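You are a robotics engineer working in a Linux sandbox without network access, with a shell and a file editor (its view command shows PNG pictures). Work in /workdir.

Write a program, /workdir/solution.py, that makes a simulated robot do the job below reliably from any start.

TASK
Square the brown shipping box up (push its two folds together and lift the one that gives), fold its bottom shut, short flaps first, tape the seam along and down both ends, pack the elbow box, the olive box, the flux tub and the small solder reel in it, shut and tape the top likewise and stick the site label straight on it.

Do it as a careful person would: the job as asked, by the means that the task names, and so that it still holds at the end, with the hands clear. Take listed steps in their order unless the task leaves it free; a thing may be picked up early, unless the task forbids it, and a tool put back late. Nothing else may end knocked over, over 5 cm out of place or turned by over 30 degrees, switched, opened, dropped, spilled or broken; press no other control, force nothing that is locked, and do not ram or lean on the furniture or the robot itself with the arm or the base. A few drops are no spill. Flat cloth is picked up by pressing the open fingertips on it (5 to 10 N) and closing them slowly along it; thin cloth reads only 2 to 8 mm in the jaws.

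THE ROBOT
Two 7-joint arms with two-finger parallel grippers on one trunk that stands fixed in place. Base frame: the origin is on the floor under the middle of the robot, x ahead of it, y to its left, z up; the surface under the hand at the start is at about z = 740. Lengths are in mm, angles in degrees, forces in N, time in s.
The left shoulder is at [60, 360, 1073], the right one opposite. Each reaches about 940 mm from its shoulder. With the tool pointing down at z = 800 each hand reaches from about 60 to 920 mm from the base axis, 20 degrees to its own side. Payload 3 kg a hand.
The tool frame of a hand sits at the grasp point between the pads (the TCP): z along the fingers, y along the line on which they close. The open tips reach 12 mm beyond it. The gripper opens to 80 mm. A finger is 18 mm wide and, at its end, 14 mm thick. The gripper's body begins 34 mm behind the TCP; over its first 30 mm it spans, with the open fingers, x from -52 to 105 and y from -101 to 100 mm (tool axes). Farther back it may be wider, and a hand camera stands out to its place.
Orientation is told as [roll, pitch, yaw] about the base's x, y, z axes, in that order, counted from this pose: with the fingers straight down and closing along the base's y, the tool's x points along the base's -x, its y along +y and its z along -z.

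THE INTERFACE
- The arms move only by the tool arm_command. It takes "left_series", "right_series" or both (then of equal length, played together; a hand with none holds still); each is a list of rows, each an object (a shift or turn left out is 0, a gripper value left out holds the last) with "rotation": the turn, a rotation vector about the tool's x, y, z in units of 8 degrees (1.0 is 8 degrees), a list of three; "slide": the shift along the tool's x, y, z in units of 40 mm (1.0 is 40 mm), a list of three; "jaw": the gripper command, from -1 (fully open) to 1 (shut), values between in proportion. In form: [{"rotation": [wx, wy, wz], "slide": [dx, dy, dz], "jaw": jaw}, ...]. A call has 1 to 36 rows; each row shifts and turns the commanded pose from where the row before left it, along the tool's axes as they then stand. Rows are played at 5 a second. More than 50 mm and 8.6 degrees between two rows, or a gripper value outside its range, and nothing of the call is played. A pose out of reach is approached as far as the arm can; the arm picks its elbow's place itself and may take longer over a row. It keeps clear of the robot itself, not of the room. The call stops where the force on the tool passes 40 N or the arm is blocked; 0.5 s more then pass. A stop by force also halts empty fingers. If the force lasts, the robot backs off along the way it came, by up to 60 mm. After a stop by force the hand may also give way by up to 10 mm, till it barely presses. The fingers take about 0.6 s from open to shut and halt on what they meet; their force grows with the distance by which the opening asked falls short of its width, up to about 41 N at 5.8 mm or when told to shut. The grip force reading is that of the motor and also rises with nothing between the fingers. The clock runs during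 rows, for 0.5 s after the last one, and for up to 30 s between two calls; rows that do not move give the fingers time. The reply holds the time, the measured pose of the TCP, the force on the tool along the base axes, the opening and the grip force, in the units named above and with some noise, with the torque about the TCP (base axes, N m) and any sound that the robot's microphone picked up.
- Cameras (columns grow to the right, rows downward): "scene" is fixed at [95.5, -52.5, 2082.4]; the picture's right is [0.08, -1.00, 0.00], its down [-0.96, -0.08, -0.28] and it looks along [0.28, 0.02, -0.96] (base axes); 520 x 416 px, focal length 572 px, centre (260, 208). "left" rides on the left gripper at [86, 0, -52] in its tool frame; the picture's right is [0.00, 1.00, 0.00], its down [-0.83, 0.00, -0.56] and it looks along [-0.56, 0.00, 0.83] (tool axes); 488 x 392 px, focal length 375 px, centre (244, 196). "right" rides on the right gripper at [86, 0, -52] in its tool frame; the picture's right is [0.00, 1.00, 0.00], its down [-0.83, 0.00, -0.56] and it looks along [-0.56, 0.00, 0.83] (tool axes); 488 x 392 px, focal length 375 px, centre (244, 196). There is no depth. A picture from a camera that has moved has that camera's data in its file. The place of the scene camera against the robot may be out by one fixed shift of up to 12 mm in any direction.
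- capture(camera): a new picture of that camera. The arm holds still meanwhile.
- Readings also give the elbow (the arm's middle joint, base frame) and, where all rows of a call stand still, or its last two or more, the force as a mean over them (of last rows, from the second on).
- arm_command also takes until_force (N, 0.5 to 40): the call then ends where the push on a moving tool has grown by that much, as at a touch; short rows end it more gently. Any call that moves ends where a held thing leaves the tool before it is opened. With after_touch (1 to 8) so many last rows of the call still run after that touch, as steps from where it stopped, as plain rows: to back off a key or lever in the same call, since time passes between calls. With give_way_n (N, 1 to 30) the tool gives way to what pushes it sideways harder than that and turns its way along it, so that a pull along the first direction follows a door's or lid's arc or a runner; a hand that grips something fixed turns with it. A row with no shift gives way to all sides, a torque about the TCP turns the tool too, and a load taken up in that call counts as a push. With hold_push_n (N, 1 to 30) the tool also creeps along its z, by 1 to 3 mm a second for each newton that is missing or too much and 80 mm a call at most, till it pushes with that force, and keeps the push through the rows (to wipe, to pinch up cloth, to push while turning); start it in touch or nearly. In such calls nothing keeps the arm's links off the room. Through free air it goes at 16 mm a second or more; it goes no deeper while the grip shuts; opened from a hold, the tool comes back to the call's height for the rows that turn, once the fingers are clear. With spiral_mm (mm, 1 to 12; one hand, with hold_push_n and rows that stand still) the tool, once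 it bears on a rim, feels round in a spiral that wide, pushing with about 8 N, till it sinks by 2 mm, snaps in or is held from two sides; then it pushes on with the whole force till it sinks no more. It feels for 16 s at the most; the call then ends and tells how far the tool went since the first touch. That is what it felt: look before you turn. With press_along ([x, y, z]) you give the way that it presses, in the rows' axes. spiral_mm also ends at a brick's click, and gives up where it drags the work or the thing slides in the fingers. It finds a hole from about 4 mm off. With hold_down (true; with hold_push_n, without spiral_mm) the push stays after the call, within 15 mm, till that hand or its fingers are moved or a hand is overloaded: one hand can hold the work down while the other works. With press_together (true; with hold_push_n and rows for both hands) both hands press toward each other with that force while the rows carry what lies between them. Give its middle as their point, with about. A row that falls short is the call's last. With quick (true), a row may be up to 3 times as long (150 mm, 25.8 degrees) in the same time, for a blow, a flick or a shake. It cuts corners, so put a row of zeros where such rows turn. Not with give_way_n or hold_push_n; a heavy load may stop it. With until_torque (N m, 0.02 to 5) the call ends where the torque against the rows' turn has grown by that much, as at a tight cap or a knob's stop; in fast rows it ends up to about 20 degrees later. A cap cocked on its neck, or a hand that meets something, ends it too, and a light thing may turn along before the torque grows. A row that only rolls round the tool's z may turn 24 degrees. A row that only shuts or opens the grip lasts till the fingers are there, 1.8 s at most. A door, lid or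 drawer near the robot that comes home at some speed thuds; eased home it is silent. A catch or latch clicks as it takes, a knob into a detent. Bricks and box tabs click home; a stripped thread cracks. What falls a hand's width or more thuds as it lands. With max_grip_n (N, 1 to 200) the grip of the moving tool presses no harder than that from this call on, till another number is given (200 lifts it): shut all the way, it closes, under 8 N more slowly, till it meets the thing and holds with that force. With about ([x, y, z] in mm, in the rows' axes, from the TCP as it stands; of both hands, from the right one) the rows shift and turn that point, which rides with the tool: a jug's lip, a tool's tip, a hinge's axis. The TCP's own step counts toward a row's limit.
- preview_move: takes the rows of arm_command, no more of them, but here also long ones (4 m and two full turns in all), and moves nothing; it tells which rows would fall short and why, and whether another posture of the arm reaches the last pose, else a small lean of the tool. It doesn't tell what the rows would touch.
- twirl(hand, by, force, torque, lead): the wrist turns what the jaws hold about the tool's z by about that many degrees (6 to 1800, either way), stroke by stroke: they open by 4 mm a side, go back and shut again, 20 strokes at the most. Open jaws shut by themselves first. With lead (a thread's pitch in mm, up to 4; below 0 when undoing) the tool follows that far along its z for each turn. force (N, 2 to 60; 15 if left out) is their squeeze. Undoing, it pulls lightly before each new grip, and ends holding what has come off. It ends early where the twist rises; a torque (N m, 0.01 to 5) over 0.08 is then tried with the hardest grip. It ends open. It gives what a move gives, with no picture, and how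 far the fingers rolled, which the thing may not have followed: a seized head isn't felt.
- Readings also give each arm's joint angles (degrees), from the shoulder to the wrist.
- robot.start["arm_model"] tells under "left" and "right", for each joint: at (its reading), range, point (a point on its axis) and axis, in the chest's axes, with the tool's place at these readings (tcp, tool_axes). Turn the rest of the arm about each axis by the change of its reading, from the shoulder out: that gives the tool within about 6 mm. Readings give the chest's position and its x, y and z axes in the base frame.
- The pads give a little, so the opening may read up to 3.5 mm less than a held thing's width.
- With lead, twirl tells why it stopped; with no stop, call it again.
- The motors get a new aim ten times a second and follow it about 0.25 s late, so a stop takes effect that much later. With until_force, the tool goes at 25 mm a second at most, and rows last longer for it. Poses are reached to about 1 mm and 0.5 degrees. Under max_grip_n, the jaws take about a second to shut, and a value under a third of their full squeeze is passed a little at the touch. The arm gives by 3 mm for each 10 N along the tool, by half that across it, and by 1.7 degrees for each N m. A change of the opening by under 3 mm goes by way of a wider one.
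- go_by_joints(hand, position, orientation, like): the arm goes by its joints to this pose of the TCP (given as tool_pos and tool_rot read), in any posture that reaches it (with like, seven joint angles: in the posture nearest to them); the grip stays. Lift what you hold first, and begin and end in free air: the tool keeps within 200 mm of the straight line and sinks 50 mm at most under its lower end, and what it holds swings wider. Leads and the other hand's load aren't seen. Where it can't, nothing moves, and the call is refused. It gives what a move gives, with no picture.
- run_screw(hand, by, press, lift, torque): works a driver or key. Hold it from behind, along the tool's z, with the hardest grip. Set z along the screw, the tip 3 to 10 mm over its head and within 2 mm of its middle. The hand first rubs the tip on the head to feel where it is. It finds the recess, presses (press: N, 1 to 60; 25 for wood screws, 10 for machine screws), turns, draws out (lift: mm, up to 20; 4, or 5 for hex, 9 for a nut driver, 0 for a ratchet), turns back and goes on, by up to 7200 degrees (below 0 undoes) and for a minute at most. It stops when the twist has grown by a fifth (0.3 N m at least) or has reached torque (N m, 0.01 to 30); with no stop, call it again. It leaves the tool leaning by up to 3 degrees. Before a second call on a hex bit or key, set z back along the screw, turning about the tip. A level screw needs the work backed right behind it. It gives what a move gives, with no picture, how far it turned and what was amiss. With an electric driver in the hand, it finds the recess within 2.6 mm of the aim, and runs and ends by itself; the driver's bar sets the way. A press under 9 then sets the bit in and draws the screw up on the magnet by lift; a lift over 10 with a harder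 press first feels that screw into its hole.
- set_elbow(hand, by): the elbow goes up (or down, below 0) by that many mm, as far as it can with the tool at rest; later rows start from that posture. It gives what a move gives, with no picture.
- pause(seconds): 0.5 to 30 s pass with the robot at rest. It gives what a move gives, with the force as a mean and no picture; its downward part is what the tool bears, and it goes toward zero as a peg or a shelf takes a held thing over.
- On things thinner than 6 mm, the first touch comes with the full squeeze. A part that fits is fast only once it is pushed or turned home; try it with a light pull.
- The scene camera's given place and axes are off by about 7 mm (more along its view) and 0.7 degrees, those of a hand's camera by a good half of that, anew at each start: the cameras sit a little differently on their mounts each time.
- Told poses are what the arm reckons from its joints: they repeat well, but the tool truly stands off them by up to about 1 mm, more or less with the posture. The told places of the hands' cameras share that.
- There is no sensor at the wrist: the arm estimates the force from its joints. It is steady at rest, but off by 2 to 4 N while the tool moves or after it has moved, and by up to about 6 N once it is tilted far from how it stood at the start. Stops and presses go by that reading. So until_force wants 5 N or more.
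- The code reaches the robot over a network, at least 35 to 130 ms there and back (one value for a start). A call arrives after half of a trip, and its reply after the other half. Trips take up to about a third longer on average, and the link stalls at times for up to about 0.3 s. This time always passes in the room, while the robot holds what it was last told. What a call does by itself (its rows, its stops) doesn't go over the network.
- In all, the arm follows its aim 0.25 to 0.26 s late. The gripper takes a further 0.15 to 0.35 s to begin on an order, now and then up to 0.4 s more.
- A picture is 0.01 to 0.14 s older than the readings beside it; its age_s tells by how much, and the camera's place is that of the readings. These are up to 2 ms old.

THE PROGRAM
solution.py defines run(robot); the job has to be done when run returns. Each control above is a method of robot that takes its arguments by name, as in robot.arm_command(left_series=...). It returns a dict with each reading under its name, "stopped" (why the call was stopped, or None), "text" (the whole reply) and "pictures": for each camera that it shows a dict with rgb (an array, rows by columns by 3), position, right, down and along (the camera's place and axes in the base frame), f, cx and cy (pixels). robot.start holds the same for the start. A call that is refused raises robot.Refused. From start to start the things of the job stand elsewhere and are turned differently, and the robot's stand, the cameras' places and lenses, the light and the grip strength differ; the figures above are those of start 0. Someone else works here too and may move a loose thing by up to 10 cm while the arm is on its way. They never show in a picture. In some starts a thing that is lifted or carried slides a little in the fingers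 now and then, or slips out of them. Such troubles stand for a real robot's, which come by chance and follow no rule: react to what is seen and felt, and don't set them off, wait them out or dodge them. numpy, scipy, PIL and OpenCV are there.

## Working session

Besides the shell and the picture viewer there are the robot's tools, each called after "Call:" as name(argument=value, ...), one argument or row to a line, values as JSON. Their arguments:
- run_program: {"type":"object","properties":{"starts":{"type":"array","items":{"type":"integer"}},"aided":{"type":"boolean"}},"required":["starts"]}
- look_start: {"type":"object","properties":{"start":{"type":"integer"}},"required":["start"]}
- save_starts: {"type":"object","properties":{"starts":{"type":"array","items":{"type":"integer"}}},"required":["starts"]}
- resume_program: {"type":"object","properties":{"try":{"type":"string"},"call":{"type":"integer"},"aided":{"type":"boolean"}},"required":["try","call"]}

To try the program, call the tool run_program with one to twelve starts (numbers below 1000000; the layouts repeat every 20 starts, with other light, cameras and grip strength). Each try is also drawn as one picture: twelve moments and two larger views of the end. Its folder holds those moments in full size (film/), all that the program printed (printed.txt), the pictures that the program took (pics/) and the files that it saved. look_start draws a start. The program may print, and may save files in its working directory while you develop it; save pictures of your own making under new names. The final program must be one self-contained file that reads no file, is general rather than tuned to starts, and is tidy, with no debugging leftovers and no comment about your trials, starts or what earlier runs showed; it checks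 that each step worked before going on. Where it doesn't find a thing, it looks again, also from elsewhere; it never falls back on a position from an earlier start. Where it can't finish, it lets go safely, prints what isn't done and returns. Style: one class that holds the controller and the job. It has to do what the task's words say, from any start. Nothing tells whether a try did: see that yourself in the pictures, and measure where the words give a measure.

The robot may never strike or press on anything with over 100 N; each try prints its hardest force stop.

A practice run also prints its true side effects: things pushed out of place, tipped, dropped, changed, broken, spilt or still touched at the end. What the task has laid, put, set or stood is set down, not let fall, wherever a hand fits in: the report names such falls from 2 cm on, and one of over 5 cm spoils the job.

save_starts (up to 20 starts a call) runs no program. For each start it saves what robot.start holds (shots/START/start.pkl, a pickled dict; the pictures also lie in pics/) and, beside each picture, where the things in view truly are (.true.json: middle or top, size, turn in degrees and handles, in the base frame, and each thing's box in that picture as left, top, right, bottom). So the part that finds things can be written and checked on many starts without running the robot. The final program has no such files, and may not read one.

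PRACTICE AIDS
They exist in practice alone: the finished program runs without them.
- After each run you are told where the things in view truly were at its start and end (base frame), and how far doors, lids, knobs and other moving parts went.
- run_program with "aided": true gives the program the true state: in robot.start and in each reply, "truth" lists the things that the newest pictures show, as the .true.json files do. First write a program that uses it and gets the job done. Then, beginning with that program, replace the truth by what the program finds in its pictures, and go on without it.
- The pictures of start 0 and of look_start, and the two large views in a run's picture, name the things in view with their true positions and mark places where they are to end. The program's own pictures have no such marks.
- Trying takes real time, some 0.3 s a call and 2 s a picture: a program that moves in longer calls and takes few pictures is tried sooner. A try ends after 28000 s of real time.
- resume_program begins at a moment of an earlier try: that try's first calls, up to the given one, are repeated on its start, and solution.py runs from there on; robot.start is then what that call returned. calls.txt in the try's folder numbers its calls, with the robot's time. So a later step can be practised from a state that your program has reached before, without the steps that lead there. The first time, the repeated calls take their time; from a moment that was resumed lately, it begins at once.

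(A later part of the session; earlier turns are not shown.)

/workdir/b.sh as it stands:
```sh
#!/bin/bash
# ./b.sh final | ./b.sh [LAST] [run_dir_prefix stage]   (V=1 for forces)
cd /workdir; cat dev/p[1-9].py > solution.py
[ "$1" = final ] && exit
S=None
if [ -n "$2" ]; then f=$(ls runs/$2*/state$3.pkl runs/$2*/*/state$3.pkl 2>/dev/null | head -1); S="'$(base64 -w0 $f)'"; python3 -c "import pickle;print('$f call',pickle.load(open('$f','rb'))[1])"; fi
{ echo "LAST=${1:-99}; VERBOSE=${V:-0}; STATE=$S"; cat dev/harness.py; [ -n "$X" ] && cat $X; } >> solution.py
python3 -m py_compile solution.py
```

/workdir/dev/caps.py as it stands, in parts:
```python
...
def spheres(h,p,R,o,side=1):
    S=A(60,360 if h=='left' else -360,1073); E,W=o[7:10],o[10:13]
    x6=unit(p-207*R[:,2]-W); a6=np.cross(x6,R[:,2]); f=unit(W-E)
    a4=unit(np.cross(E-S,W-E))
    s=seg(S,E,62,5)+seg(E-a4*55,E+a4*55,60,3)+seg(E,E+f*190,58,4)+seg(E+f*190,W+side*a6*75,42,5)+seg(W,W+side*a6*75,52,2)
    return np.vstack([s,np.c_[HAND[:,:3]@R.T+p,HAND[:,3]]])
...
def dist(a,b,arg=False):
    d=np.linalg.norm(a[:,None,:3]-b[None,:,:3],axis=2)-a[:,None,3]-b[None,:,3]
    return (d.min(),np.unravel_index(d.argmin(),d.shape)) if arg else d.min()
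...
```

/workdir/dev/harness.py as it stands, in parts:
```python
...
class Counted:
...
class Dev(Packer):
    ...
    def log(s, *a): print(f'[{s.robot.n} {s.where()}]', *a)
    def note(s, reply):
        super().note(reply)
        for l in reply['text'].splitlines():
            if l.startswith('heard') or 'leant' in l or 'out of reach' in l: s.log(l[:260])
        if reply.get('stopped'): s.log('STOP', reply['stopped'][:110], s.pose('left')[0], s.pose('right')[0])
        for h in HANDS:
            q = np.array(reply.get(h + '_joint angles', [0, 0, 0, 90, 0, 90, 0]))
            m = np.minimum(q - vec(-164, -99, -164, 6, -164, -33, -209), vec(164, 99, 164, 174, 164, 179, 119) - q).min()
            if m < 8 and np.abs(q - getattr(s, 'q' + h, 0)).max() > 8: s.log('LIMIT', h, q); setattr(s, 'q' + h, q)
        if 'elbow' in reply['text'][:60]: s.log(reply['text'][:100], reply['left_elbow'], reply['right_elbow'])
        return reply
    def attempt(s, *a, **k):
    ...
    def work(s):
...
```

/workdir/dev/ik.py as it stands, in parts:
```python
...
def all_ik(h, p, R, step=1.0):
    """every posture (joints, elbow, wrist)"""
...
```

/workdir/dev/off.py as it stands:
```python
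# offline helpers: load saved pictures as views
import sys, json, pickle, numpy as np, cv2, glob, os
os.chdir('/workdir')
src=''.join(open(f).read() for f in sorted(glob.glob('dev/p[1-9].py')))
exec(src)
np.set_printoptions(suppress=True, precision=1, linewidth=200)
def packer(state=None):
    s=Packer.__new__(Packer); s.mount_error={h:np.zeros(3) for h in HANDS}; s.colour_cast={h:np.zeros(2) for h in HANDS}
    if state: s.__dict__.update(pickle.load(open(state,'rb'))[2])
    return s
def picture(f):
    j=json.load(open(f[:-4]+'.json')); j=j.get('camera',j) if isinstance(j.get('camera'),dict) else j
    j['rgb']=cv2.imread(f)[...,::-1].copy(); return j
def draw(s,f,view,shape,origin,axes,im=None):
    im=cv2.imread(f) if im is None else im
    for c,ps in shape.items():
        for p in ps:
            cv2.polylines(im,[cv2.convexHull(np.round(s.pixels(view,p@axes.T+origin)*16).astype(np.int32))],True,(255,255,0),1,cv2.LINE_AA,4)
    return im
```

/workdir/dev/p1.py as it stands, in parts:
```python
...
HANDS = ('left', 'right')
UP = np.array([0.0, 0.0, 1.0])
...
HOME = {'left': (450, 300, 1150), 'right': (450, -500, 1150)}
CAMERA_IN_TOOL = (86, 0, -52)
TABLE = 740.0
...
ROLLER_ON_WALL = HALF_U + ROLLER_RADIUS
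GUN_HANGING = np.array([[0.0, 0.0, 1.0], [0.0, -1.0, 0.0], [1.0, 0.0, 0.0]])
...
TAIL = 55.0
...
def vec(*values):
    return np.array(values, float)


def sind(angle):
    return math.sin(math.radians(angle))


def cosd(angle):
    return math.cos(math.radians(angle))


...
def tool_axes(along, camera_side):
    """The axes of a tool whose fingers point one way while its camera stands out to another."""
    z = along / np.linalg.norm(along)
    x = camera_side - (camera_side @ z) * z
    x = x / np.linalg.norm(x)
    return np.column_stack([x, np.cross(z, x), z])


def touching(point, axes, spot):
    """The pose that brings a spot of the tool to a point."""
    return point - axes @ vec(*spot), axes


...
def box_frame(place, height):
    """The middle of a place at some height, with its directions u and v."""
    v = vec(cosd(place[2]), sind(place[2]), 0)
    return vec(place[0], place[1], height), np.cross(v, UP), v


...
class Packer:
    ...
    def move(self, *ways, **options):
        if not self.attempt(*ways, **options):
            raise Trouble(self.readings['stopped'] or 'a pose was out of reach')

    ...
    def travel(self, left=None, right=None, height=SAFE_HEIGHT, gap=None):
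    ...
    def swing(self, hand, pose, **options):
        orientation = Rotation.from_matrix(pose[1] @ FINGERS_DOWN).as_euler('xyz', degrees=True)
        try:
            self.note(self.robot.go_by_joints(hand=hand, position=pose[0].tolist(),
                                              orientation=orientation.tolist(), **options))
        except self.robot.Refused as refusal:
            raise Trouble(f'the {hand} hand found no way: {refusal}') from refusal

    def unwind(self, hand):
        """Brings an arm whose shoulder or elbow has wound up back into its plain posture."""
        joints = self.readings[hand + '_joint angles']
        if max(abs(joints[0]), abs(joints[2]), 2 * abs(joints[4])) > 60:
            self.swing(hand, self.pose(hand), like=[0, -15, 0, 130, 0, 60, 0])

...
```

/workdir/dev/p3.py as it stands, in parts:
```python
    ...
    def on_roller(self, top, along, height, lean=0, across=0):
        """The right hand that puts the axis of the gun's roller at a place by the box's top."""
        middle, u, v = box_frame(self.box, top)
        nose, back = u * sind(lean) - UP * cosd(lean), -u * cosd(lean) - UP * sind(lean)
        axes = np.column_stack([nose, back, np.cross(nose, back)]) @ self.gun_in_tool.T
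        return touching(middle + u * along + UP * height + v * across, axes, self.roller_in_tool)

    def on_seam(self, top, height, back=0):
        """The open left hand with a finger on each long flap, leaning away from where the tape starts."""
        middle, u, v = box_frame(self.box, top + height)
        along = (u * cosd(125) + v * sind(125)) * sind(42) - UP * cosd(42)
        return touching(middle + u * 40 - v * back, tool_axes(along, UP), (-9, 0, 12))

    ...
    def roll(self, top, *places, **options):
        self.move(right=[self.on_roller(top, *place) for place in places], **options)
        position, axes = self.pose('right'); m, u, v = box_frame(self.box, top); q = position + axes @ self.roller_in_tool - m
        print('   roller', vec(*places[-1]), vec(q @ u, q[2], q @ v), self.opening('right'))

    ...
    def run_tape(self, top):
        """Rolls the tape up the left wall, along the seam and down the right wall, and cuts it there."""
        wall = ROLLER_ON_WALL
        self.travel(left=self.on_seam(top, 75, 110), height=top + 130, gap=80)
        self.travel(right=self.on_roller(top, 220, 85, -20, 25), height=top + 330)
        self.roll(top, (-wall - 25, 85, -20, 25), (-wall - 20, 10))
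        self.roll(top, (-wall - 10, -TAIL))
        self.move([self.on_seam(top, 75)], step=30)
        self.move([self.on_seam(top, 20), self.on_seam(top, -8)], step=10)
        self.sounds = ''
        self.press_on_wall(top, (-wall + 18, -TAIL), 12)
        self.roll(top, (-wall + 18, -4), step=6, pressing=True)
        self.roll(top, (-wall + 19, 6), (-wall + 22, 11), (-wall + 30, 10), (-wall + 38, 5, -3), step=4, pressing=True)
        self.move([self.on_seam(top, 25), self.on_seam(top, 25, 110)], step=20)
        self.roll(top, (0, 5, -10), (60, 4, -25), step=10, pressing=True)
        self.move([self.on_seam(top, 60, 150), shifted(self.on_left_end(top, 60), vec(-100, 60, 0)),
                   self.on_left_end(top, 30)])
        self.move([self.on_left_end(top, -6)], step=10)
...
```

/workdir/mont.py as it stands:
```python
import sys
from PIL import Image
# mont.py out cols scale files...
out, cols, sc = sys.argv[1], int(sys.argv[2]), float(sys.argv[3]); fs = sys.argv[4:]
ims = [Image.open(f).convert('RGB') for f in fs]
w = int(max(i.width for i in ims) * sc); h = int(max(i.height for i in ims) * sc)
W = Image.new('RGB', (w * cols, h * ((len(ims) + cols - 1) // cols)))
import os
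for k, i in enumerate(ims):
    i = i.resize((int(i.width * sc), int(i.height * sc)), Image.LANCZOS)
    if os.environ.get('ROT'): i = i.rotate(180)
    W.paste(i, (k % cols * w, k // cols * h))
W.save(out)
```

View /workdir/v/a.png

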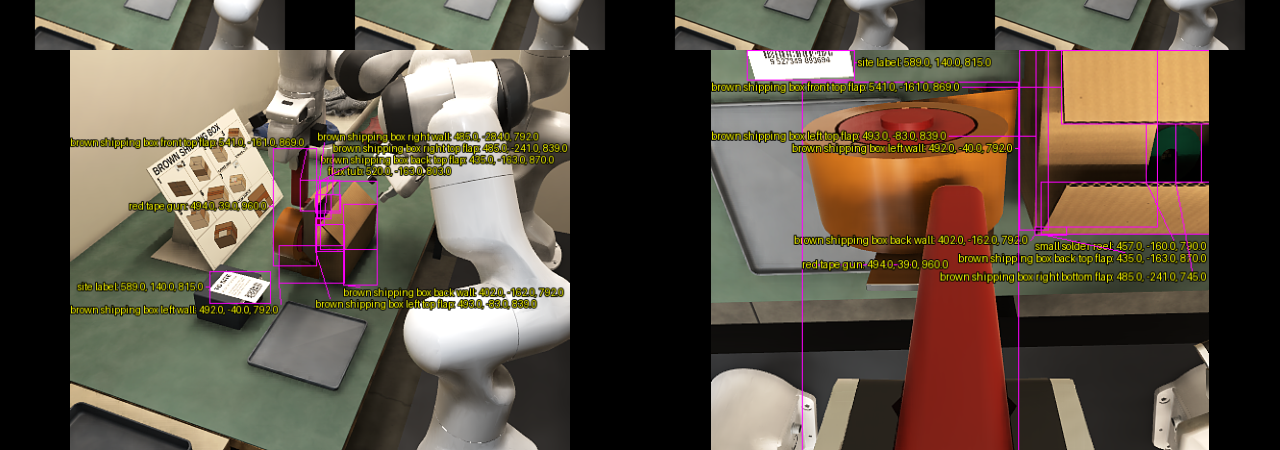

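```bash
cd /workdir && cat > dev/k10.py <<'E'
exec(open('/workdir/dev/caps.py').read().split("if __name__")[0])
exec(open('/workdir/dev/off.py').read())
s=packer(); s.gun_in_tool=GUN_HANGING; s.roller_in_tool=vec(0,32.5,268)
def postures(h,pose,n=None):
    o=all_ik(h,*pose,step=3); o=o[(o[:,13]>4)&(o[:,9]>1150)&(abs(o[:,0])<110)]
    return o
def top_elbow(h,pose):
    o=postures(h,pose); return o[o[:,9].argmax()] if len(o) else None
def seam(top,height,back,az=125,t=42,d=40):
    middle,u,v=box_frame(s.box,top+height)
    along=(u*cosd(az)+v*sind(az))*sind(t)-UP*cosd(t)
    return touching(middle+u*d-v*back,tool_axes(along,UP),(-9,0,12))
def clear(L,R,ol=None,orr=None):
    ol=top_elbow('left',L) if ol is None else ol; orr=top_elbow('right',R) if orr is None else orr
    if ol is None or orr is None: return -99
    return dist(spheres('left',*L,ol,-1),spheres('right',*R,orr,1))
if __name__=='__main__':
  w=ROLLER_ON_WALL
  for box in ((490,-160,0),(490,-200,0),(560,-180,0)):
    s.box=vec(*box)
    for top in (930,848):
        print(box,top)
        for az,t,d in ((125,42,40),(125,55,40),(125,65,40),(115,55,30),(115,65,20),(125,55,10),(135,55,40)):
            R0=s.on_roller(top,-w,-55); R1=s.on_roller(top,-w+38,5,-3)
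            print('  ',az,t,d,[round(clear(seam(top,h,b,az,t,d),R)) for h,b,R in ((75,110,R0),(75,0,R0),(0,0,R0),(25,0,R1),(25,110,R1),(-10,150,R1))], 'margin',[round(top_elbow('left',seam(top,h,b,az,t,d))[13]) if top_elbow('left',seam(top,h,b,az,t,d)) is not None else -1 for h,b in ((75,110),(0,0))])
E
python3 dev/k10.py
```

```text
(490, -160, 0) 930
   125 42 40 [58, 46, 77, 114, 92, 70] margin [72, 59]
   125 55 40 [50, 63, 98, 135, 74, 37] margin [68, 56]
   125 65 40 [41, 83, 109, 132, 55, 26] margin [64, 52]
   115 55 30 [54, 69, 98, 129, 75, 43] margin [74, 62]
   115 65 20 [45, 84, 115, 130, 61, 38] margin [72, 61]
   125 55 10 [64, 57, 95, 117, 85, 51] margin [73, 61]
   135 55 40 [27, 73, 111, 130, 51, 33] margin [62, 49]
(490, -160, 0) 848
   125 42 40 [61, 22, 55, 89, 109, 81] margin [67, 52]
   125 55 40 [74, 48, 76, 111, 85, 67] margin [62, 48]
   125 65 40 [61, 71, 82, 132, 77, 60] margin [58, 44]
   115 55 30 [75, 37, 74, 103, 86, 72] margin [68, 54]
   115 65 20 [67, 53, 87, 116, 86, 82] margin [66, 52]
   125 55 10 [84, 35, 68, 100, 96, 79] margin [67, 53]
   135 55 40 [55, 59, 81, 125, 67, 60] margin [57, 42]
(490, -200, 0) 930
   125 42 40 [45, 62, 95, 118, 65, 49] margin [65, 52]
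   125 55 40 [23, 81, 123, 121, 38, 22] margin [60, 47]
   125 65 40 [19, 101, 115, 108, 25, 14] margin [56, 43]
   115 55 30 [44, 80, 112, 129, 58, 22] margin [68, 56]
   115 65 20 [34, 94, 127, 130, 42, 16] margin [67, 55]
   125 55 10 [48, 71, 111, 117, 65, 33] margin [66, 54]
   135 55 40 [5, 99, 115, 113, 22, -1] margin [53, 38]
(490, -200, 0) 848
   125 42 40 [64, 38, 73, 108, 78, 65] margin [60, 45]
   125 55 40 [43, 74, 98, 135, 59, 54] margin [55, 40]
   125 65 40 [34, 98, -99, 135, 55, 37] margin [50, -1]
   115 55 30 [58, 49, 83, 119, 70, 55] margin [62, 48]
   115 65 20 [48, 79, 96, 130, 70, 63] margin [59, 46]
   125 55 10 [69, 60, 81, 117, 82, 64] margin [60, 46]
   135 55 40 [26, 92, -99, -99, 41, 34] margin [48, -1]
(560, -180, 0) 930
   125 42 40 [59, 73, 108, 127, 108, 94] margin [64, 48]
   125 55 40 [66, 91, 128, 135, 92, 79] margin [60, 44]
   125 65 40 [61, 104, 145, 144, 88, 68] margin [57, 41]
   115 55 30 [84, 84, 116, 129, 116, 94] margin [68, 53]
   115 65 20 [87, 98, 133, 130, 111, 83] margin [67, 52]
   125 55 10 [81, 82, 117, 117, 112, 103] margin [66, 51]
   135 55 40 [56, -99, -99, -99, 79, 62] margin [53, -1]
(560, -180, 0) 848
   125 42 40 [77, 57, 102, 118, 137, 121] margin [59, 41]
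   125 55 40 [94, 81, -99, 135, 119, 107] margin [54, -1]
   125 65 40 [96, 106, -99, -99, 114, 100] margin [50, -1]
   115 55 30 [100, 70, 107, 129, 139, 117] margin [61, 45]
   115 65 20 [110, 89, 123, 130, 134, 119] margin [60, 44]
   125 55 10 [95, 69, 113, 117, 139, 127] margin [60, 43]
   135 55 40 [82, -99, -99, -99, 104, 89] margin [48, -1]
```

```bash
cd /workdir && python3 - <<'E'
p=open('dev/harness.py').read()
p=p.replace("        if 'elbow' in reply['text'][:60]: s.log(reply['text'][:100], reply['left_elbow'], reply['right_elbow'])\n","        if 'out of reach' in reply['text'] or VERBOSE > 1: s.log(*[vec(*reply[h + k]).round().astype(int) for h in HANDS for k in ('_tool_pos', '_joint angles', '_elbow')])\n")
open('dev/harness.py','w').write(p)
E
V=2 ./b.sh 16 057 16
```

```text
runs/057_start9/state16.pkl call 209
```

Call:
resume_program(
  try="057_start9",
  call=209,
)

```text
start 9: the program ran to its end; ended at 580 s after 4 calls; force stops 0; side effects: order gun is still touched; picture: runs/058_start9/film.png
truly, at the start (base frame, mm): brown shipping box middle [445.0, -85.0, 742.0], turned -90.0 degrees; elbow box middle [450.0, 225.0, 764.0], turned -90.0 degrees; brown shipping box inside top [400.0, -85.0, 828.0], turned -90.0 degrees; olive box middle [360.0, 128.0, 760.0], turned -90.0 degrees; flux tub middle [450.0, 125.0, 764.0], turned -90.0 degrees; small solder reel middle [360.0, 230.0, 759.0], turned -90.0 degrees; site label middle [589.0, 140.0, 815.0], turned -90.0 degrees; brown shipping box front top flap middle [539.0, -85.0, 742.0], turned to 0.0 degrees (shut 90.0, open 0.0); brown shipping box back top flap middle [539.0, -255.0, 752.0], turned to 0.0 degrees (shut 90.0, open 0.0); brown shipping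 box left top flap middle [535.0, -50.0, 749.0], turned to 0.0 degrees (shut 90.0, open 0.0); shipping box leaflet middle [815.0, -170.0, 873.0], turned -90.0 degrees; brown shipping box back wall middle [445.0, -255.0, 752.0], turned to 178.0 degrees (shut 90.0, open 0.0); brown shipping box left wall middle [445.0, -50.0, 749.0], turned to 2.0 degrees (shut 90.0, open 0.0); brown shipping box front bottom flap middle [351.0, -85.0, 742.0], turned to 0.0 degrees (shut 90.0, open 0.0); brown shipping box left bottom flap middle [355.0, -50.0, 749.0], turned to 0.0 degrees (shut 90.0, open 0.0); brown shipping box back bottom flap middle [351.0, -255.0, 752.0], turned to 0.0 degrees (shut 90.0, open 0.0)
truly, at the end (base frame, mm): olive box middle [454.0, -160.0, 759.0], turned 178.0 degrees; flux tub middle [520.0, -163.0, 803.0], turned -79.0 degrees; small solder reel middle [457.0, -160.0, 790.0], turned 163.0 degrees; site label middle [589.0, 140.0, 815.0], turned -90.0 degrees; brown shipping box back top flap middle [435.0, -163.0, 870.0], turned to 50.6 degrees (shut 90.0, open 0.0); brown shipping box back wall middle [402.0, -162.0, 792.0], turned to 92.2 degrees (shut 90.0, open 0.0); brown shipping box right top flap middle [485.0, -241.0, 839.0], turned to 90.2 degrees (shut 90.0, open 0.0); red tape gun middle [494.0, 40.0, 963.0], turned -2.0 degrees; brown shipping box front top flap middle [541.0, -161.0, 869.0], turned to 52.3 degrees (shut 90.0, open 0.0); brown shipping box left top flap middle [493.0, -83.0, 839.0], turned to 89.9 degrees (shut 90.0, open 0.0); brown shipping box right wall middle [485.0, -284.0, 792.0], turned to 87.8 degrees (shut 90.0, open 0.0); brown shipping box back bottom flap middle [445.0, -164.0, 742.0], turned to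 90.0 degrees (shut 90.0, open 0.0); brown shipping box right bottom flap middle [485.0, -241.0, 745.0], turned to 89.8 degrees (shut 90.0, open 0.0); brown shipping box left wall middle [492.0, -40.0, 792.0], turned to 87.8 degrees (shut 90.0, open 0.0); brown shipping box left bottom flap middle [493.0, -83.0, 745.0], turned to 89.8 degrees (shut 90.0, open 0.0); brown shipping box front bottom flap middle [532.0, -160.0, 742.0], turned to 90.0 degrees (shut 90.0, open 0.0)
truly, parts that move: brown shipping box front top flap turns from 90 (shut) to 0 (open) degrees: 0 at the start, -22.2 to 89 on the way, 52.3 at the end; brown shipping box back top flap turns from 90 (shut) to 0 (open) degrees: 0 at the start, -22 to 86.3 on the way, 50.6 at the end; brown shipping box left top flap turns from 90 (shut) to 0 (open) degrees: 0 at the start, 0 to 148.3 on the way, 89.9 at the end; brown shipping box back wall turns from 90 (shut) to 0 (open) degrees: 178 at the start, 92.2 to 178 on the way, 92.2 at the end; brown shipping box left wall turns from 90 (shut) to 0 (open) degrees: 2 at the start, 2 to 87.8 on the way, 87.8 at the end; brown shipping box front bottom flap turns from 90 (shut) to 0 (open) degrees: 0 at the start, 0 to 90.2 on the way, 90 at the end; brown shipping box left bottom flap turns from 90 (shut) to 0 (open) degrees: 0 at the start, 0 to 89.9 on the way, 89.8 at the end; brown shipping box back bottom flap turns from 90 (shut) to 0 (open) degrees: 0 at the start, 0 to 90 on the way, 90 at the end
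[0 __init__:156] [ 451  299 1151] [ 14 -30  -5 136  -2  73  11] [ -21  388 1388] [ 646 -502 1081] [ -78   27   75  104  -27   71 -177] [ 170 -502 1346]
== 16 tape top (call 209)
[210 travel:261] [ 376 -198  938] [ 50  34  25  96 -56  78 -48] [ 185  155 1294] [ 646 -502 1081] [ -78   27   75  104  -27   71 -177] [ 170 -502 1346]
[211 travel:261] [ 375 -198  938] [ 50  34  25  96 -56  78 -48] [ 185  155 1294] [ 504 -442 1197] [-127   40  125  121  -13   79 -171] [  14 -534 1346]
[212 run_tape:759] [ 376 -198  938] [ 50  34  25  96 -56  78 -48] [ 185  155 1294] [ 493   29 1130] [-100   -3  142  108    1   68 -137] [ 125 -289 1385]
   roller [-156.1   10. ] [-161.7   12.4   -1.4] 21.8
[213 run_tape:760] right hand out of reach, approached as far as the arm can: row 2 (row 2: the arm would meet the other arm; short by 30.0 mm and 0.0 degrees)
[213 run_tape:760] [ 376 -198  938] [ 50  34  25  96 -56  78 -48] [ 185  155 1294] [ 494   22 1092] [ -99   -4  140  112    1   63 -138] [ 126 -285 1384]
TROUBLE a pose was out of reach ['<lambda>:875', 'run_tape:760', 'roll:733']
```

```bash
cd /workdir && cat > dev/k11.py <<'E'
__name__='x'
exec(open('/workdir/dev/k10.py').read())
s.box=vec(488.2,-160.9,-1.9); w=ROLLER_ON_WALL
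L=seam(848,75,110); R=(vec(494,22,1092),s.on_roller(848,-w,-20)[1])
ol=all_ik('left',*L); ol=ol[np.linalg.norm(ol[:,7:10]-A(185,155,1294),axis=1).argmin()]
orr=all_ik('right',*R); orr=orr[np.linalg.norm(orr[:,7:10]-A(126,-285,1384),axis=1).argmin()]
print(ol,orr,top_elbow('left',L),sep='\n')
for a in (1,-1):
  for b in (1,-1):
    l,r=spheres('left',*L,ol,a),spheres('right',*R,orr,b); d,(i,j)=dist(l,r,True); print(a,b,round(d),i,j,l[i],r[j])
for o in postures('left',L)[::3]: print(o.round(), round(clear(L,R,o,orr)))
print()
for o in postures('right',R)[::3]: print(o.round(), round(clear(L,R,ol,o)))
E
python3 dev/k11.py | head -70
```

```text
[  52.2   33.3   22.6   96.3  -54.2   76.9  -49.   180.3  153.1 1295.2  259.5 -194.5 1130.4   65.7]
[  74.3    5.2  -34.   109.9    3.2   65.8 -139.   130.6 -279.2 1381.5  425.7  -33.5 1299.    64.1]
[  67.7   31.2    3.7   97.2  -45.4   71.3  -53.   144.   141.4 1300.7  254.4 -193.2 1127.2   67.8]
1 1 57 14 11 [ 270.1 -113.9 1191.9   42. ] [ 273.4 -160.4 1341.6   58. ]
1 -1 57 14 11 [ 270.1 -113.9 1191.9   42. ] [ 273.4 -160.4 1341.6   58. ]
-1 1 59 11 14 [ 218.6  -15.1 1215.5   58. ] [ 325.9  -67.8 1320.3   42. ]
-1 -1 84 11 11 [ 218.6  -15.1 1215.5   58. ] [ 273.4 -160.4 1341.6   58. ]
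[ 106.   39.  -43.   99.  -18.   61.  -68.   46.  109. 1281.  236. -192. 1114.   58.] 79
[  87.   32.  -20.   98.  -34.   65.  -59.   99.  127. 1298.  247. -192. 1122.   67.] 87
[  56.   32.   18.   97.  -52.   75.  -50.  171.  150. 1297.  258. -194. 1130.   67.] 62
[ -52.  -72.  102.   99.   31.   64.  -98.  -67.   70. 1153.  205. -206. 1084.   27.] 46
[ -55.  -60.  110.  100.   16.   60.  -89.  -42.   79. 1204.  213. -199. 1093.   39.] 57
[ -61.  -50.  120.  100.    1.   59.  -80.   -9.   90. 1243.  222. -195. 1102.   44.] 69
[ -70.  -42.  132.  100.  -13.   60.  -71.   31.  103. 1273.  232. -192. 1111.   32.] 77
[ -85.  -34.  151.   99.  -28.   63.  -62.   80.  120. 1294.  243. -192. 1119.   13.] 84

[ 108.   77. -110.  104.   72.  105. -179.   42.  -49. 1172.  406.   23. 1299.   22.] -98
[  84.    6.  -44.  110.    5.   66. -140.  127. -274. 1381.  425.  -32. 1299.   64.] 57
[ -17.    9.   61.  110.   -8.   66. -131.  164. -316. 1379.  434.  -42. 1299.   64.] 70
[ -32.   20.   81.  109.  -21.   69. -122.  205. -355. 1366.  445.  -51. 1299.   65.] 74
[ -34.   33.   89.  108.  -35.   75. -113.  251. -390. 1336.  457.  -58. 1299.   66.] 70
[ -33.   50.   97.  106.  -50.   84. -104.  303. -418. 1283.  470.  -63. 1299.   49.] 50
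[ -26.   75.  109.  104.  -70.  104.  -95.  362. -420. 1181.  483.  -65. 1299.   24.] 17
[ -66.  -58.   80.  105.   57.   90. -173.   30.  -89. 1252.  406.   14. 1299.   36.] -52
[ -63.  -39.   88.  107.   40.   78. -164.   45. -146. 1319.  409.    1. 1299.   45.] -5
[ -64.  -25.   96.  109.   26.   71. -155.   72. -198. 1356.  413.  -13. 1299.   54.] 30
[ -71.  -13.  108.  110.   13.   67. -146.  104. -245. 1376.  419.  -25. 1299.   56.] 48
```

```bash
cd /workdir && cat > dev/k11.py <<'E'
__name__='x'
exec(open('/workdir/dev/k10.py').read())
w=ROLLER_ON_WALL
def swung(h,pose,ang):
    "posture whose elbow is swung by ang from the top about the shoulder-wrist line (+ = towards the robot's own side/back)"
    o=all_ik(h,*pose,step=1.5); o=o[(o[:,13]>2)&(abs(o[:,4])<120)]
    S=A(60,360 if h=='left' else -360,1073); n=o[:,10:13]-S; n/=np.linalg.norm(n,axis=1)[:,None]
    side=np.cross(n,UP); side/=np.linalg.norm(side,axis=1)[:,None]; up=np.cross(side,n); e=o[:,7:10]-S
    a=np.degrees(np.arctan2((e*side).sum(1),(e*up).sum(1)))
    return o[abs(a-ang).argmin()]
def cl(L,R,al,ar):
    ol,orr=swung('left',L,al),swung('right',R,ar)
    return round(min(dist(spheres('left',*L,ol,a),spheres('right',*R,orr,b)) for a,b in ((1,1),(1,-1),(-1,1))))
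def seq(top,az,t,d,al,ar,g=0):
    Rh=s.on_roller(top,-w-20,30,g); R0=s.on_roller(top,-w,-55,g); R1=s.on_roller(top,-w+38,5,-3); Rm=s.on_roller(top,0,85,-20,25); R2=s.on_roller(top,20,5,-15)
    return [cl(seam(top,h,b,az,t,d),R,al,ar) for h,b,R in ((50,100,Rm),(50,100,Rh),(70,0,Rh),(0,0,R0),(20,0,R1),(20,100,R1),(20,100,R2))]
if 1:
  for box in ((490,-160,0),(490,-200,0)):
    s.box=vec(*box)
    for top in (930,848):
        print(box,top)
        for az,t,d,al,ar in ((125,42,40,-10,0),(125,47,40,0,0),(125,47,40,15,0),(125,47,40,25,0),(125,47,40,15,15),(125,47,40,25,25),(125,47,10,15,15),(118,47,20,15,15),(132,47,20,15,15)):
            print('  ',az,t,d,al,ar,seq(top,az,t,d,al,ar))
  s.box=vec(490,-180,0)
  for top in (930,848): print(swung('left',seam(top,50,100,125,47,20),18).round(), swung('right',s.on_roller(top,-w-20,30),15).round())
E
python3 dev/k11.py
```

```text
(490, -160, 0) 930
   125 42 40 -10 0 [111, 78, 91, 67, 48, 105, 70]
   125 47 40 0 0 [97, 69, 87, 87, 69, 92, 91]
   125 47 40 15 0 [90, 62, 88, 96, 72, 86, 88]
   125 47 40 25 0 [80, 56, 91, 97, 77, 79, 79]
   125 47 40 15 15 [90, 64, 85, 96, 72, 88, 88]
   125 47 40 25 25 [80, 58, 78, 97, 77, 79, 79]
   125 47 10 15 15 [113, 78, 87, 73, 57, 104, 104]
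   118 47 20 15 15 [116, 74, 88, 72, 59, 99, 110]
   132 47 20 15 15 [92, 65, 85, 88, 64, 89, 90]
(490, -160, 0) 848
   125 42 40 -10 0 [111, 97, 70, 36, 48, 104, 63]
   125 47 40 0 0 [102, 100, 91, 56, 68, 108, 83]
   125 47 40 15 0 [93, 93, 104, 85, 69, 101, 93]
   125 47 40 25 0 [87, 87, 115, 96, 72, 96, 96]
   125 47 40 15 15 [93, 93, 111, 85, 69, 101, 93]
   125 47 40 25 25 [87, 87, 111, 96, 72, 96, 96]
   125 47 10 15 15 [115, 106, 92, 72, 52, 119, 96]
   118 47 20 15 15 [109, 101, 91, 72, 53, 113, 100]
   132 47 20 15 15 [94, 94, 108, 81, 61, 102, 87]
(490, -200, 0) 930
   125 42 40 -10 0 [81, 59, 94, 73, 49, 78, 75]
   125 47 40 0 0 [66, 44, 103, 96, 70, 65, 65]
   125 47 40 15 0 [56, 38, 103, 96, 74, 56, 56]
   125 47 40 25 0 [49, 34, 106, 97, 78, 47, 47]
   125 47 40 15 15 [56, 38, 96, 96, 74, 56, 56]
   125 47 40 25 25 [49, 32, 83, 97, 78, 47, 47]
   125 47 10 15 15 [80, 62, 94, 73, 58, 80, 80]
   118 47 20 15 15 [86, 69, 93, 72, 60, 87, 87]
   132 47 20 15 15 [62, 40, 96, 88, 66, 59, 59]
(490, -200, 0) 848
   125 42 40 -10 0 [84, 84, 88, 57, 48, 90, 68]
   125 47 40 0 0 [70, 70, 111, 80, 68, 77, 77]
   125 47 40 15 0 [63, 63, 116, 96, 71, 72, 72]
   125 47 40 25 0 [57, 57, 117, 96, 74, 67, 67]
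   125 47 40 15 15 [63, 63, 116, 96, 71, 72, 72]
   125 47 40 25 25 [57, 57, 117, 96, 74, 67, 67]
   125 47 10 15 15 [86, 86, 92, 72, 53, 94, 94]
   118 47 20 15 15 [92, 92, 91, 72, 55, 97, 97]
   132 47 20 15 15 [64, 64, 108, 88, 63, 73, 73]
[  96.   34.  -31.   93.  -31.   72.  -64.   77.  123. 1297.  241. -208. 1165.   65.] [ -40.   12.   88.   94.  -12.   86. -131.  164. -340. 1382.  432.  -58. 1435.   76.]
[  94.   40.  -29.   94.  -30.   66.  -59.   81.   99. 1268.  246. -209. 1087.   59.] [ -42.   13.   89.  106.  -14.   74. -130.  170. -349. 1380.  434.  -59. 1353.   68.]
```

```bash
cd /workdir && python3 -c "
from PIL import Image
import glob
f=sorted(glob.glob('runs/056_start9/film/*.png'))[-1]
im=Image.open(f); print(im.size); im.crop((170,110,340,260)).resize((850,750),Image.BICUBIC).save('/workdir/v/a.png')"
```

```text
(640, 400)
```

View /workdir/v/a.png

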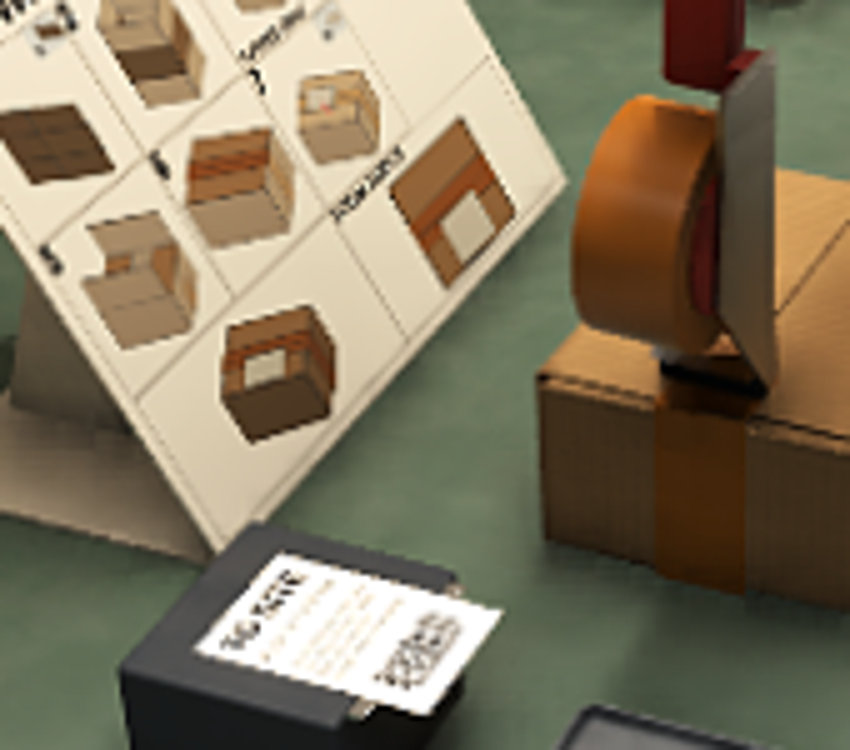

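```bash
cd /workdir
python3 - <<'E'
p=open('dev/p3.py').read()
p=p.replace("""sind(42) - UP * cosd(42)
        return touching(middle + u * 40 - v * back,""","""sind(47) - UP * cosd(47)
        return touching(middle + u * (40 - back / 3) - v * back,""")
p=p.replace("""        self.travel(left=self.on_seam(top, 75, 110), height=top + 130, gap=80)
""","""        self.travel(left=self.on_seam(top, 70, 110), height=top + 130, gap=80)
        self.swing('left', self.on_seam(top, 70, 110), like=ELBOW_BACK)
        self.move([self.on_seam(top, 45, 110)])
""")
p=p.replace("""        self.roll(top, (-wall - 25, 85, -20, 25), (-wall - 20, 10))
        self.roll(top, (-wall - 10, -TAIL))
        self.move([self.on_seam(top, 75)], step=30)
        self.move([self.on_seam(top, 20), self.on_seam(top, -8)], step=10)
""","""        self.roll(top, (-wall - 25, 85, -20, 25), (-wall - 25, 40))
        self.move([self.on_seam(top, 70, 60), self.on_seam(top, 70)], step=30)
        self.move([self.on_seam(top, 20), self.on_seam(top, -8)], step=10)
        self.roll(top, (-wall - 15, 0), (-wall - 10, -TAIL), step=25)
""")
open('dev/p3.py','w').write(p)
p=open('dev/p1.py').read()
p=p.replace("CAMERA_IN_TOOL = ","PLAIN_POSTURE, ELBOW_BACK = [0, -15, 0, 130, 0, 60, 0], [92, 37, -27, 94, -32, 69, -60]\nCAMERA_IN_TOOL = ").replace("like=[0, -15, 0, 130, 0, 60, 0]","like=PLAIN_POSTURE")
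open('dev/p1.py','w').write(p)
E
V=1 ./b.sh 18 057 16
```

```text
runs/057_start9/state16.pkl call 209
```

Call:
resume_program(
  try="057_start9",
  call=209,
)

```text
start 9: the program ran to its end; ended at 661 s after 36 calls; force stops 0; side effects: none; picture: runs/059_start9/film.png
truly, at the start (base frame, mm): brown shipping box middle [445.0, -85.0, 742.0], turned -90.0 degrees; elbow box middle [450.0, 225.0, 764.0], turned -90.0 degrees; brown shipping box inside top [400.0, -85.0, 828.0], turned -90.0 degrees; olive box middle [360.0, 128.0, 760.0], turned -90.0 degrees; flux tub middle [450.0, 125.0, 764.0], turned -90.0 degrees; small solder reel middle [360.0, 230.0, 759.0], turned -90.0 degrees; site label middle [589.0, 140.0, 815.0], turned -90.0 degrees; brown shipping box front top flap middle [539.0, -85.0, 742.0], turned to 0.0 degrees (shut 90.0, open 0.0); brown shipping box back top flap middle [539.0, -255.0, 752.0], turned to 0.0 degrees (shut 90.0, open 0.0); brown shipping box left top flap middle [535.0, -50.0, 749.0], turned to 0.0 degrees (shut 90.0, open 0.0); shipping box leaflet middle [815.0, -170.0, 873.0], turned -90.0 degrees; brown shipping box back wall middle [445.0, -255.0, 752.0], turned to 178.0 degrees (shut 90.0, open 0.0); brown shipping box left wall middle [445.0, -50.0, 749.0], turned to 2.0 degrees (shut 90.0, open 0.0); brown shipping box front bottom flap middle [351.0, -85.0, 742.0], turned to 0.0 degrees (shut 90.0, open 0.0); brown shipping box left bottom flap middle [355.0, -50.0, 749.0], turned to 0.0 degrees (shut 90.0, open 0.0); brown shipping box back bottom flap middle [351.0, -255.0, 752.0], turned to 0.0 degrees (shut 90.0, open 0.0)
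truly, at the end (base frame, mm): brown shipping box middle [575.0, -162.0, 792.0], turned -92.0 degrees; site label middle [589.0, 140.0, 815.0], turned -90.0 degrees; brown shipping box right top flap middle [485.0, -241.0, 839.0], turned to 90.2 degrees (shut 90.0, open 0.0); brown shipping box right wall middle [485.0, -284.0, 792.0], turned to 87.8 degrees (shut 90.0, open 0.0); brown shipping box back top flap middle [445.0, -164.0, 843.0], turned to 90.2 degrees (shut 90.0, open 0.0); red tape gun middle [465.0, -487.0, 769.0], turned 1.0 degrees; brown shipping box front top flap middle [532.0, -160.0, 843.0], turned to 90.1 degrees (shut 90.0, open 0.0); brown shipping box back wall middle [402.0, -162.0, 792.0], turned to 92.2 degrees (shut 90.0, open 0.0); brown shipping box left top flap middle [493.0, -83.0, 839.0], turned to 90.0 degrees (shut 90.0, open 0.0); brown shipping box left wall middle [492.0, -40.0, 792.0], turned to 87.8 degrees (shut 90.0, open 0.0); order tray middle [405.0, 180.0, 746.0], turned -90.0 degrees; shipping box leaflet middle [815.0, -170.0, 873.0], turned -90.0 degrees; label feeder middle [615.0, 140.0, 777.0], turned -90.0 degrees
truly, parts that move: brown shipping box front top flap turns from 90 (shut) to 0 (open) degrees: 0 at the start, 0 to 90.1 on the way, 90.1 at the end; brown shipping box back top flap turns from 90 (shut) to 0 (open) degrees: 0 at the start, 0 to 90.3 on the way, 90.2 at the end; brown shipping box left top flap turns from 90 (shut) to 0 (open) degrees: 0 at the start, 0 to 90.1 on the way, 90 at the end; brown shipping box back wall turns from 90 (shut) to 0 (open) degrees: 178 at the start, 92.2 to 178 on the way, 92.2 at the end; brown shipping box left wall turns from 90 (shut) to 0 (open) degrees: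 2 at the start, 2 to 87.8 on the way, 87.8 at the end; brown shipping box front bottom flap turns from 90 (shut) to 0 (open) degrees: 0 at the start, 0 to 0 on the way, 0 at the end; brown shipping box left bottom flap turns from 90 (shut) to 0 (open) degrees: 0 at the start, 0 to 0 on the way, 0 at the end; brown shipping box back bottom flap turns from 90 (shut) to 0 (open) degrees: 0 at the start, 0 to 0 on the way, 0 at the end
== 16 tape top (call 209)
[211 swing:923] swing left [ 48.  30.  26. 104. -60.  79. -45.] [ 86.  29. -18. 106. -42.  66. -53.]
   roller [-161.1   40. ] [-164.4   40.7   -1.1] 21.8
   roller [-146.1  -55. ] [-145.7  -54.7   -0.8] 21.8
[218 press_on_wall:748] heard: rip
[218 press_on_wall:748] F [0.9 0.8 7.5] [ 1.6  5.7 -4.5] 79.5 22.2
   roller [-118.1  -55. ] [-129.4  -54.7    0.1] 22.2
[219 press_on_wall:748] F [0.9 0.6 7.7] [ 1.1  5.3 -4.2] 79.5 22.2
   roller [-118.1  -55. ] [-129.7  -54.6   -0.1] 22.2
[220 run_tape:768] heard: snap, rip, rip
[220 run_tape:768] F [0.5 0.7 7.8] [ 1.6  3.9 -4. ] 79.5 22.2
   roller [-118.1   -4. ] [-127.7   -3.    -0.4] 22.2
[221 run_tape:769] heard: rip, rip
[221 run_tape:769] F [0.1 0.6 7.7] [1.2 1.6 8. ] 79.5 21.8
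   roller [-98.1   5.   -3. ] [-100.1   10.8    0.8] 21.8
[223 run_tape:771] heard: rip, rip, rip, rip
[223 run_tape:771] F [-0.2  0.  -1.7] [1.2 1.4 3.3] 79.5 21.8
   roller [ 60.   4. -25.] [55.8 10.6  1.1] 21.8
[226 run_tape:775] heard: rip, rip
[226 run_tape:775] F [-3.6  0.8  4.9] [2.  0.4 0.9] 79.5 22.2
   roller [105.   0. -52.] [103.8   5.1  -0.2] 22.2
[227 run_tape:777] heard: rip
[227 run_tape:777] F [-3.6  0.9  6.8] [ 1.3 -1.1 -3.1] 79.5 22.2
   roller [139.1  -6.  -52. ] [143.3  -7.7   0.4] 22.2
[228 press_on_wall:748] heard: rip
[228 press_on_wall:748] F [-3.6  0.4  6.5] [ 0.3 -7.4 -4.7] 79.5 22.2
   roller [122.1  -6.  -52. ] [131.  -10.2   0.4] 22.2
[229 run_tape:781] heard: rip, snap, rip
[229 run_tape:781] F [-3.4  1.4  7.2] [ 1.3 -5.  -4. ] 79.5 22.6
   roller [122.1 -50.  -52. ] [130.  -53.2   0.6] 22.6
[230 run_tape:782] heard: snap
[230 run_tape:782] F [-3.2  0.1  6.3] [ 1.3 -5.2 -5.2] 79.5 22.6
   roller [125.1 -53.  -41. ] [130.4 -53.8  -0.2] 22.6
[231 run_tape:783] F [-3.3  0.3  8.2] [ 0.7 -0.5 -4.1] 79.5 22.6
   roller [201.1 -55.  -37. ] [201.4 -52.9   0.1] 22.6
   roller [256.1  20.  -20. ] [253.6  20.7  -0.8] 22.2
== 17 put back (call 234)
[236 put_gun_back:709] STOP stopped in row 8 (right hand): the force on the tool changed by as much as was asked; the commanded pose now l [ 449.7  299.3 1150.9] [ 530.3 -503.  1010.4]
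== 18 look (call 240)
```

```bash
cd /workdir && python3 mont.py v/a.png 2 1.4 $(ls runs/059_start9/pics/*.png | tail -2)
```

```text
(no output)
```

View /workdir/v/a.png

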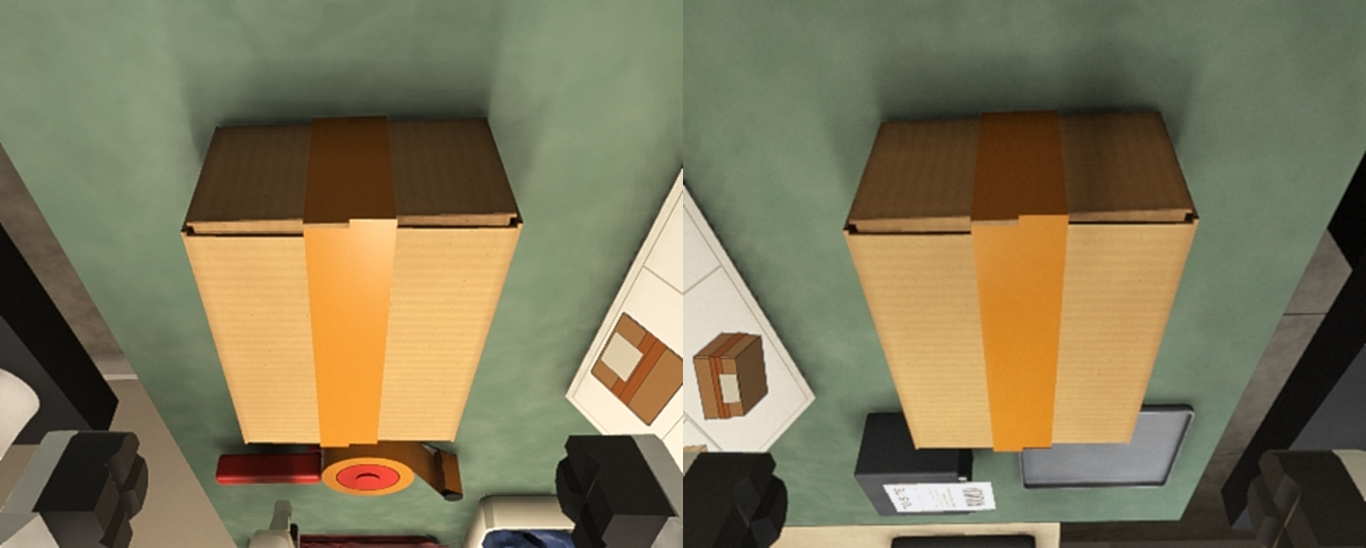

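```bash
cd /workdir
ls runs/059_start9/; cat > dev/x.py <<'E'
class D2(Dev):
    def roll(s, top, *places, **o):
        if o.get('step') == 6 and len(places) == 1 and 'turn' not in o:
            a = places[0]; h0 = -TAIL if a[0] < 0 else -6
            for h in np.linspace(h0, a[1], 9)[1:]: Dev.roll(s, top, (a[0], h) + a[2:], **o)
        else: Dev.roll(s, top, *places, **o)
def run(robot):
    D2(Counted(robot)).work()
E
X=dev/x.py V=0 ./b.sh 16 057 16
```

```text
calls.txt
film
film.png
pics
printed.txt
solution.py
state16.pkl
state17.pkl
state18.pkl
state19.pkl
runs/057_start9/state16.pkl call 209
```

Call:
resume_program(
  try="057_start9",
  call=209,
)

```text
start 9: the program ran to its end; ended at 642 s after 39 calls; force stops 0; side effects: order gun is still touched; picture: runs/060_start9/film.png
truly, at the start (base frame, mm): brown shipping box middle [445.0, -85.0, 742.0], turned -90.0 degrees; elbow box middle [450.0, 225.0, 764.0], turned -90.0 degrees; brown shipping box inside top [400.0, -85.0, 828.0], turned -90.0 degrees; olive box middle [360.0, 128.0, 760.0], turned -90.0 degrees; flux tub middle [450.0, 125.0, 764.0], turned -90.0 degrees; small solder reel middle [360.0, 230.0, 759.0], turned -90.0 degrees; site label middle [589.0, 140.0, 815.0], turned -90.0 degrees; brown shipping box front top flap middle [539.0, -85.0, 742.0], turned to 0.0 degrees (shut 90.0, open 0.0); brown shipping box back top flap middle [539.0, -255.0, 752.0], turned to 0.0 degrees (shut 90.0, open 0.0); brown shipping box left top flap middle [535.0, -50.0, 749.0], turned to 0.0 degrees (shut 90.0, open 0.0); shipping box leaflet middle [815.0, -170.0, 873.0], turned -90.0 degrees; brown shipping box back wall middle [445.0, -255.0, 752.0],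 turned to 178.0 degrees (shut 90.0, open 0.0); brown shipping box left wall middle [445.0, -50.0, 749.0], turned to 2.0 degrees (shut 90.0, open 0.0); brown shipping box front bottom flap middle [351.0, -85.0, 742.0], turned to 0.0 degrees (shut 90.0, open 0.0); brown shipping box left bottom flap middle [355.0, -50.0, 749.0], turned to 0.0 degrees (shut 90.0, open 0.0); brown shipping box back bottom flap middle [351.0, -255.0, 752.0], turned to 0.0 degrees (shut 90.0, open 0.0)
truly, at the end (base frame, mm): brown shipping box middle [576.0, -161.0, 792.0], turned -92.0 degrees; site label middle [589.0, 140.0, 815.0], turned -90.0 degrees; red tape gun middle [479.0, -420.0, 1012.0], turned 84.0 degrees; brown shipping box right top flap middle [485.0, -240.0, 839.0], turned to 90.2 degrees (shut 90.0, open 0.0); brown shipping box right wall middle [485.0, -283.0, 792.0], turned to 87.8 degrees (shut 90.0, open 0.0); brown shipping box back top flap middle [445.0, -163.0, 843.0], turned to 90.2 degrees (shut 90.0, open 0.0); order tray middle [405.0, 180.0, 746.0], turned -90.0 degrees; brown shipping box front top flap middle [533.0, -159.0, 843.0], turned to 90.1 degrees (shut 90.0, open 0.0); label feeder middle [615.0, 140.0, 777.0], turned -90.0 degrees
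truly, parts that move: brown shipping box front top flap turns from 90 (shut) to 0 (open) degrees: 0 at the start, 0 to 90.2 on the way, 90.1 at the end; brown shipping box back top flap turns from 90 (shut) to 0 (open) degrees: 0 at the start, 0 to 90.3 on the way, 90.2 at the end; brown shipping box left top flap turns from 90 (shut) to 0 (open) degrees: 0 at the start, 0 to 90.2 on the way, 90 at the end; brown shipping box back wall turns from 90 (shut) to 0 (open) degrees: 178 at the start, 92.2 to 178 on the way, 92.2 at the end; brown shipping box left wall turns from 90 (shut) to 0 (open) degrees: 2 at the start, 2 to 87.8 on the way, 87.8 at the end; brown shipping box front bottom flap turns from 90 (shut) to 0 (open) degrees: 0 at the start, 0 to 0 on the way, 0 at the end; brown shipping box left bottom flap turns from 90 (shut) to 0 (open) degrees: 0 at the start, 0 to 0 on the way, 0 at the end; brown shipping box back bottom flap turns from 90 (shut) to 0 (open) degrees: 0 at the start, 0 to 0 on the way, 0 at the end
== 16 tape top (call 209)
[211 swing:923] swing left [ 48.  31.  26. 104. -60.  79. -44.] [ 86.  29. -18. 106. -41.  66. -53.]
   roller [-161.1   40. ] [-164.6   43.3    0.8] 21.8
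   roller [-146.1  -55. ] [-146.5  -56.2    0.3] 21.8
[218 press_on_wall:748] heard: rip
   roller [-118.1  -55. ] [-130.6  -55.8    0.7] 21.8
[219 run_tape:768] heard: snap, rip
   roller [-118.1  -48.6] [-130.   -49.6    0.2] 21.8
   roller [-118.1  -42.2] [-129.8  -43.1    0.9] 22.2
[221 run_tape:768] heard: rip
   roller [-118.1  -35.9] [-129.7  -37.4    0.8] 22.2
   roller [-118.1  -29.5] [-129.4  -30.5    0.6] 22.2
   roller [-118.1  -23.1] [-129.1  -24.1    0.7] 22.2
[224 run_tape:768] heard: rip
   roller [-118.1  -16.8] [-129.   -18.3    0.6] 22.2
   roller [-118.1  -10.4] [-128.8  -11.5    0.5] 22.2
   roller [-118.1   -4. ] [-128.8   -4.4    1.2] 22.2
[227 run_tape:769] heard: rip, rip
   roller [-98.1   5.   -3. ] [-100.9   10.8    0.7] 21.8
[229 run_tape:771] heard: rip, rip, rip, rip
   roller [ 60.   4. -25.] [53.4 10.6  2.1] 21.8
[232 run_tape:775] heard: rip, rip
   roller [105.   0. -52.] [103.    3.4   0. ] 22.2
[233 run_tape:777] heard: rip
   roller [139.1  -6.  -52. ] [143.4 -11.3   0.3] 22.2
[234 press_on_wall:748] heard: rip
   roller [122.1  -6.  -52. ] [130.2 -11.2   0.4] 22.6
   roller [122.1  -6.  -52. ] [131.2 -11.5   1.2] 22.6
[236 run_tape:781] heard: rip
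   roller [122.1 -11.5 -52. ] [130.7 -16.7   1.8] 22.6
   roller [122.1 -17.  -52. ] [130.6 -22.3   1. ] 22.6
   roller [122.1 -22.5 -52. ] [130.3 -27.8   1.2] 22.6
[239 run_tape:781] heard: rip
   roller [122.1 -28.  -52. ] [130.2 -33.3   1. ] 22.6
   roller [122.1 -33.5 -52. ] [130.1 -38.6   2. ] 22.6
   roller [122.1 -39.  -52. ] [129.7 -43.3   1.5] 22.6
[242 run_tape:781] heard: snap, rip
   roller [122.1 -44.5 -52. ] [129.8 -49.    1.7] 22.6
   roller [122.1 -50.  -52. ] [129.8 -54.7   1.5] 22.6
[244 run_tape:782] heard: snap
   roller [125.1 -53.  -41. ] [131.1 -54.2   0.2] 22.6
   roller [201.1 -55.  -37. ] [200.9 -53.8   0.8] 22.6
   roller [256.1  20.  -20. ] [254.7  20.1  -0.3] 22.6
```

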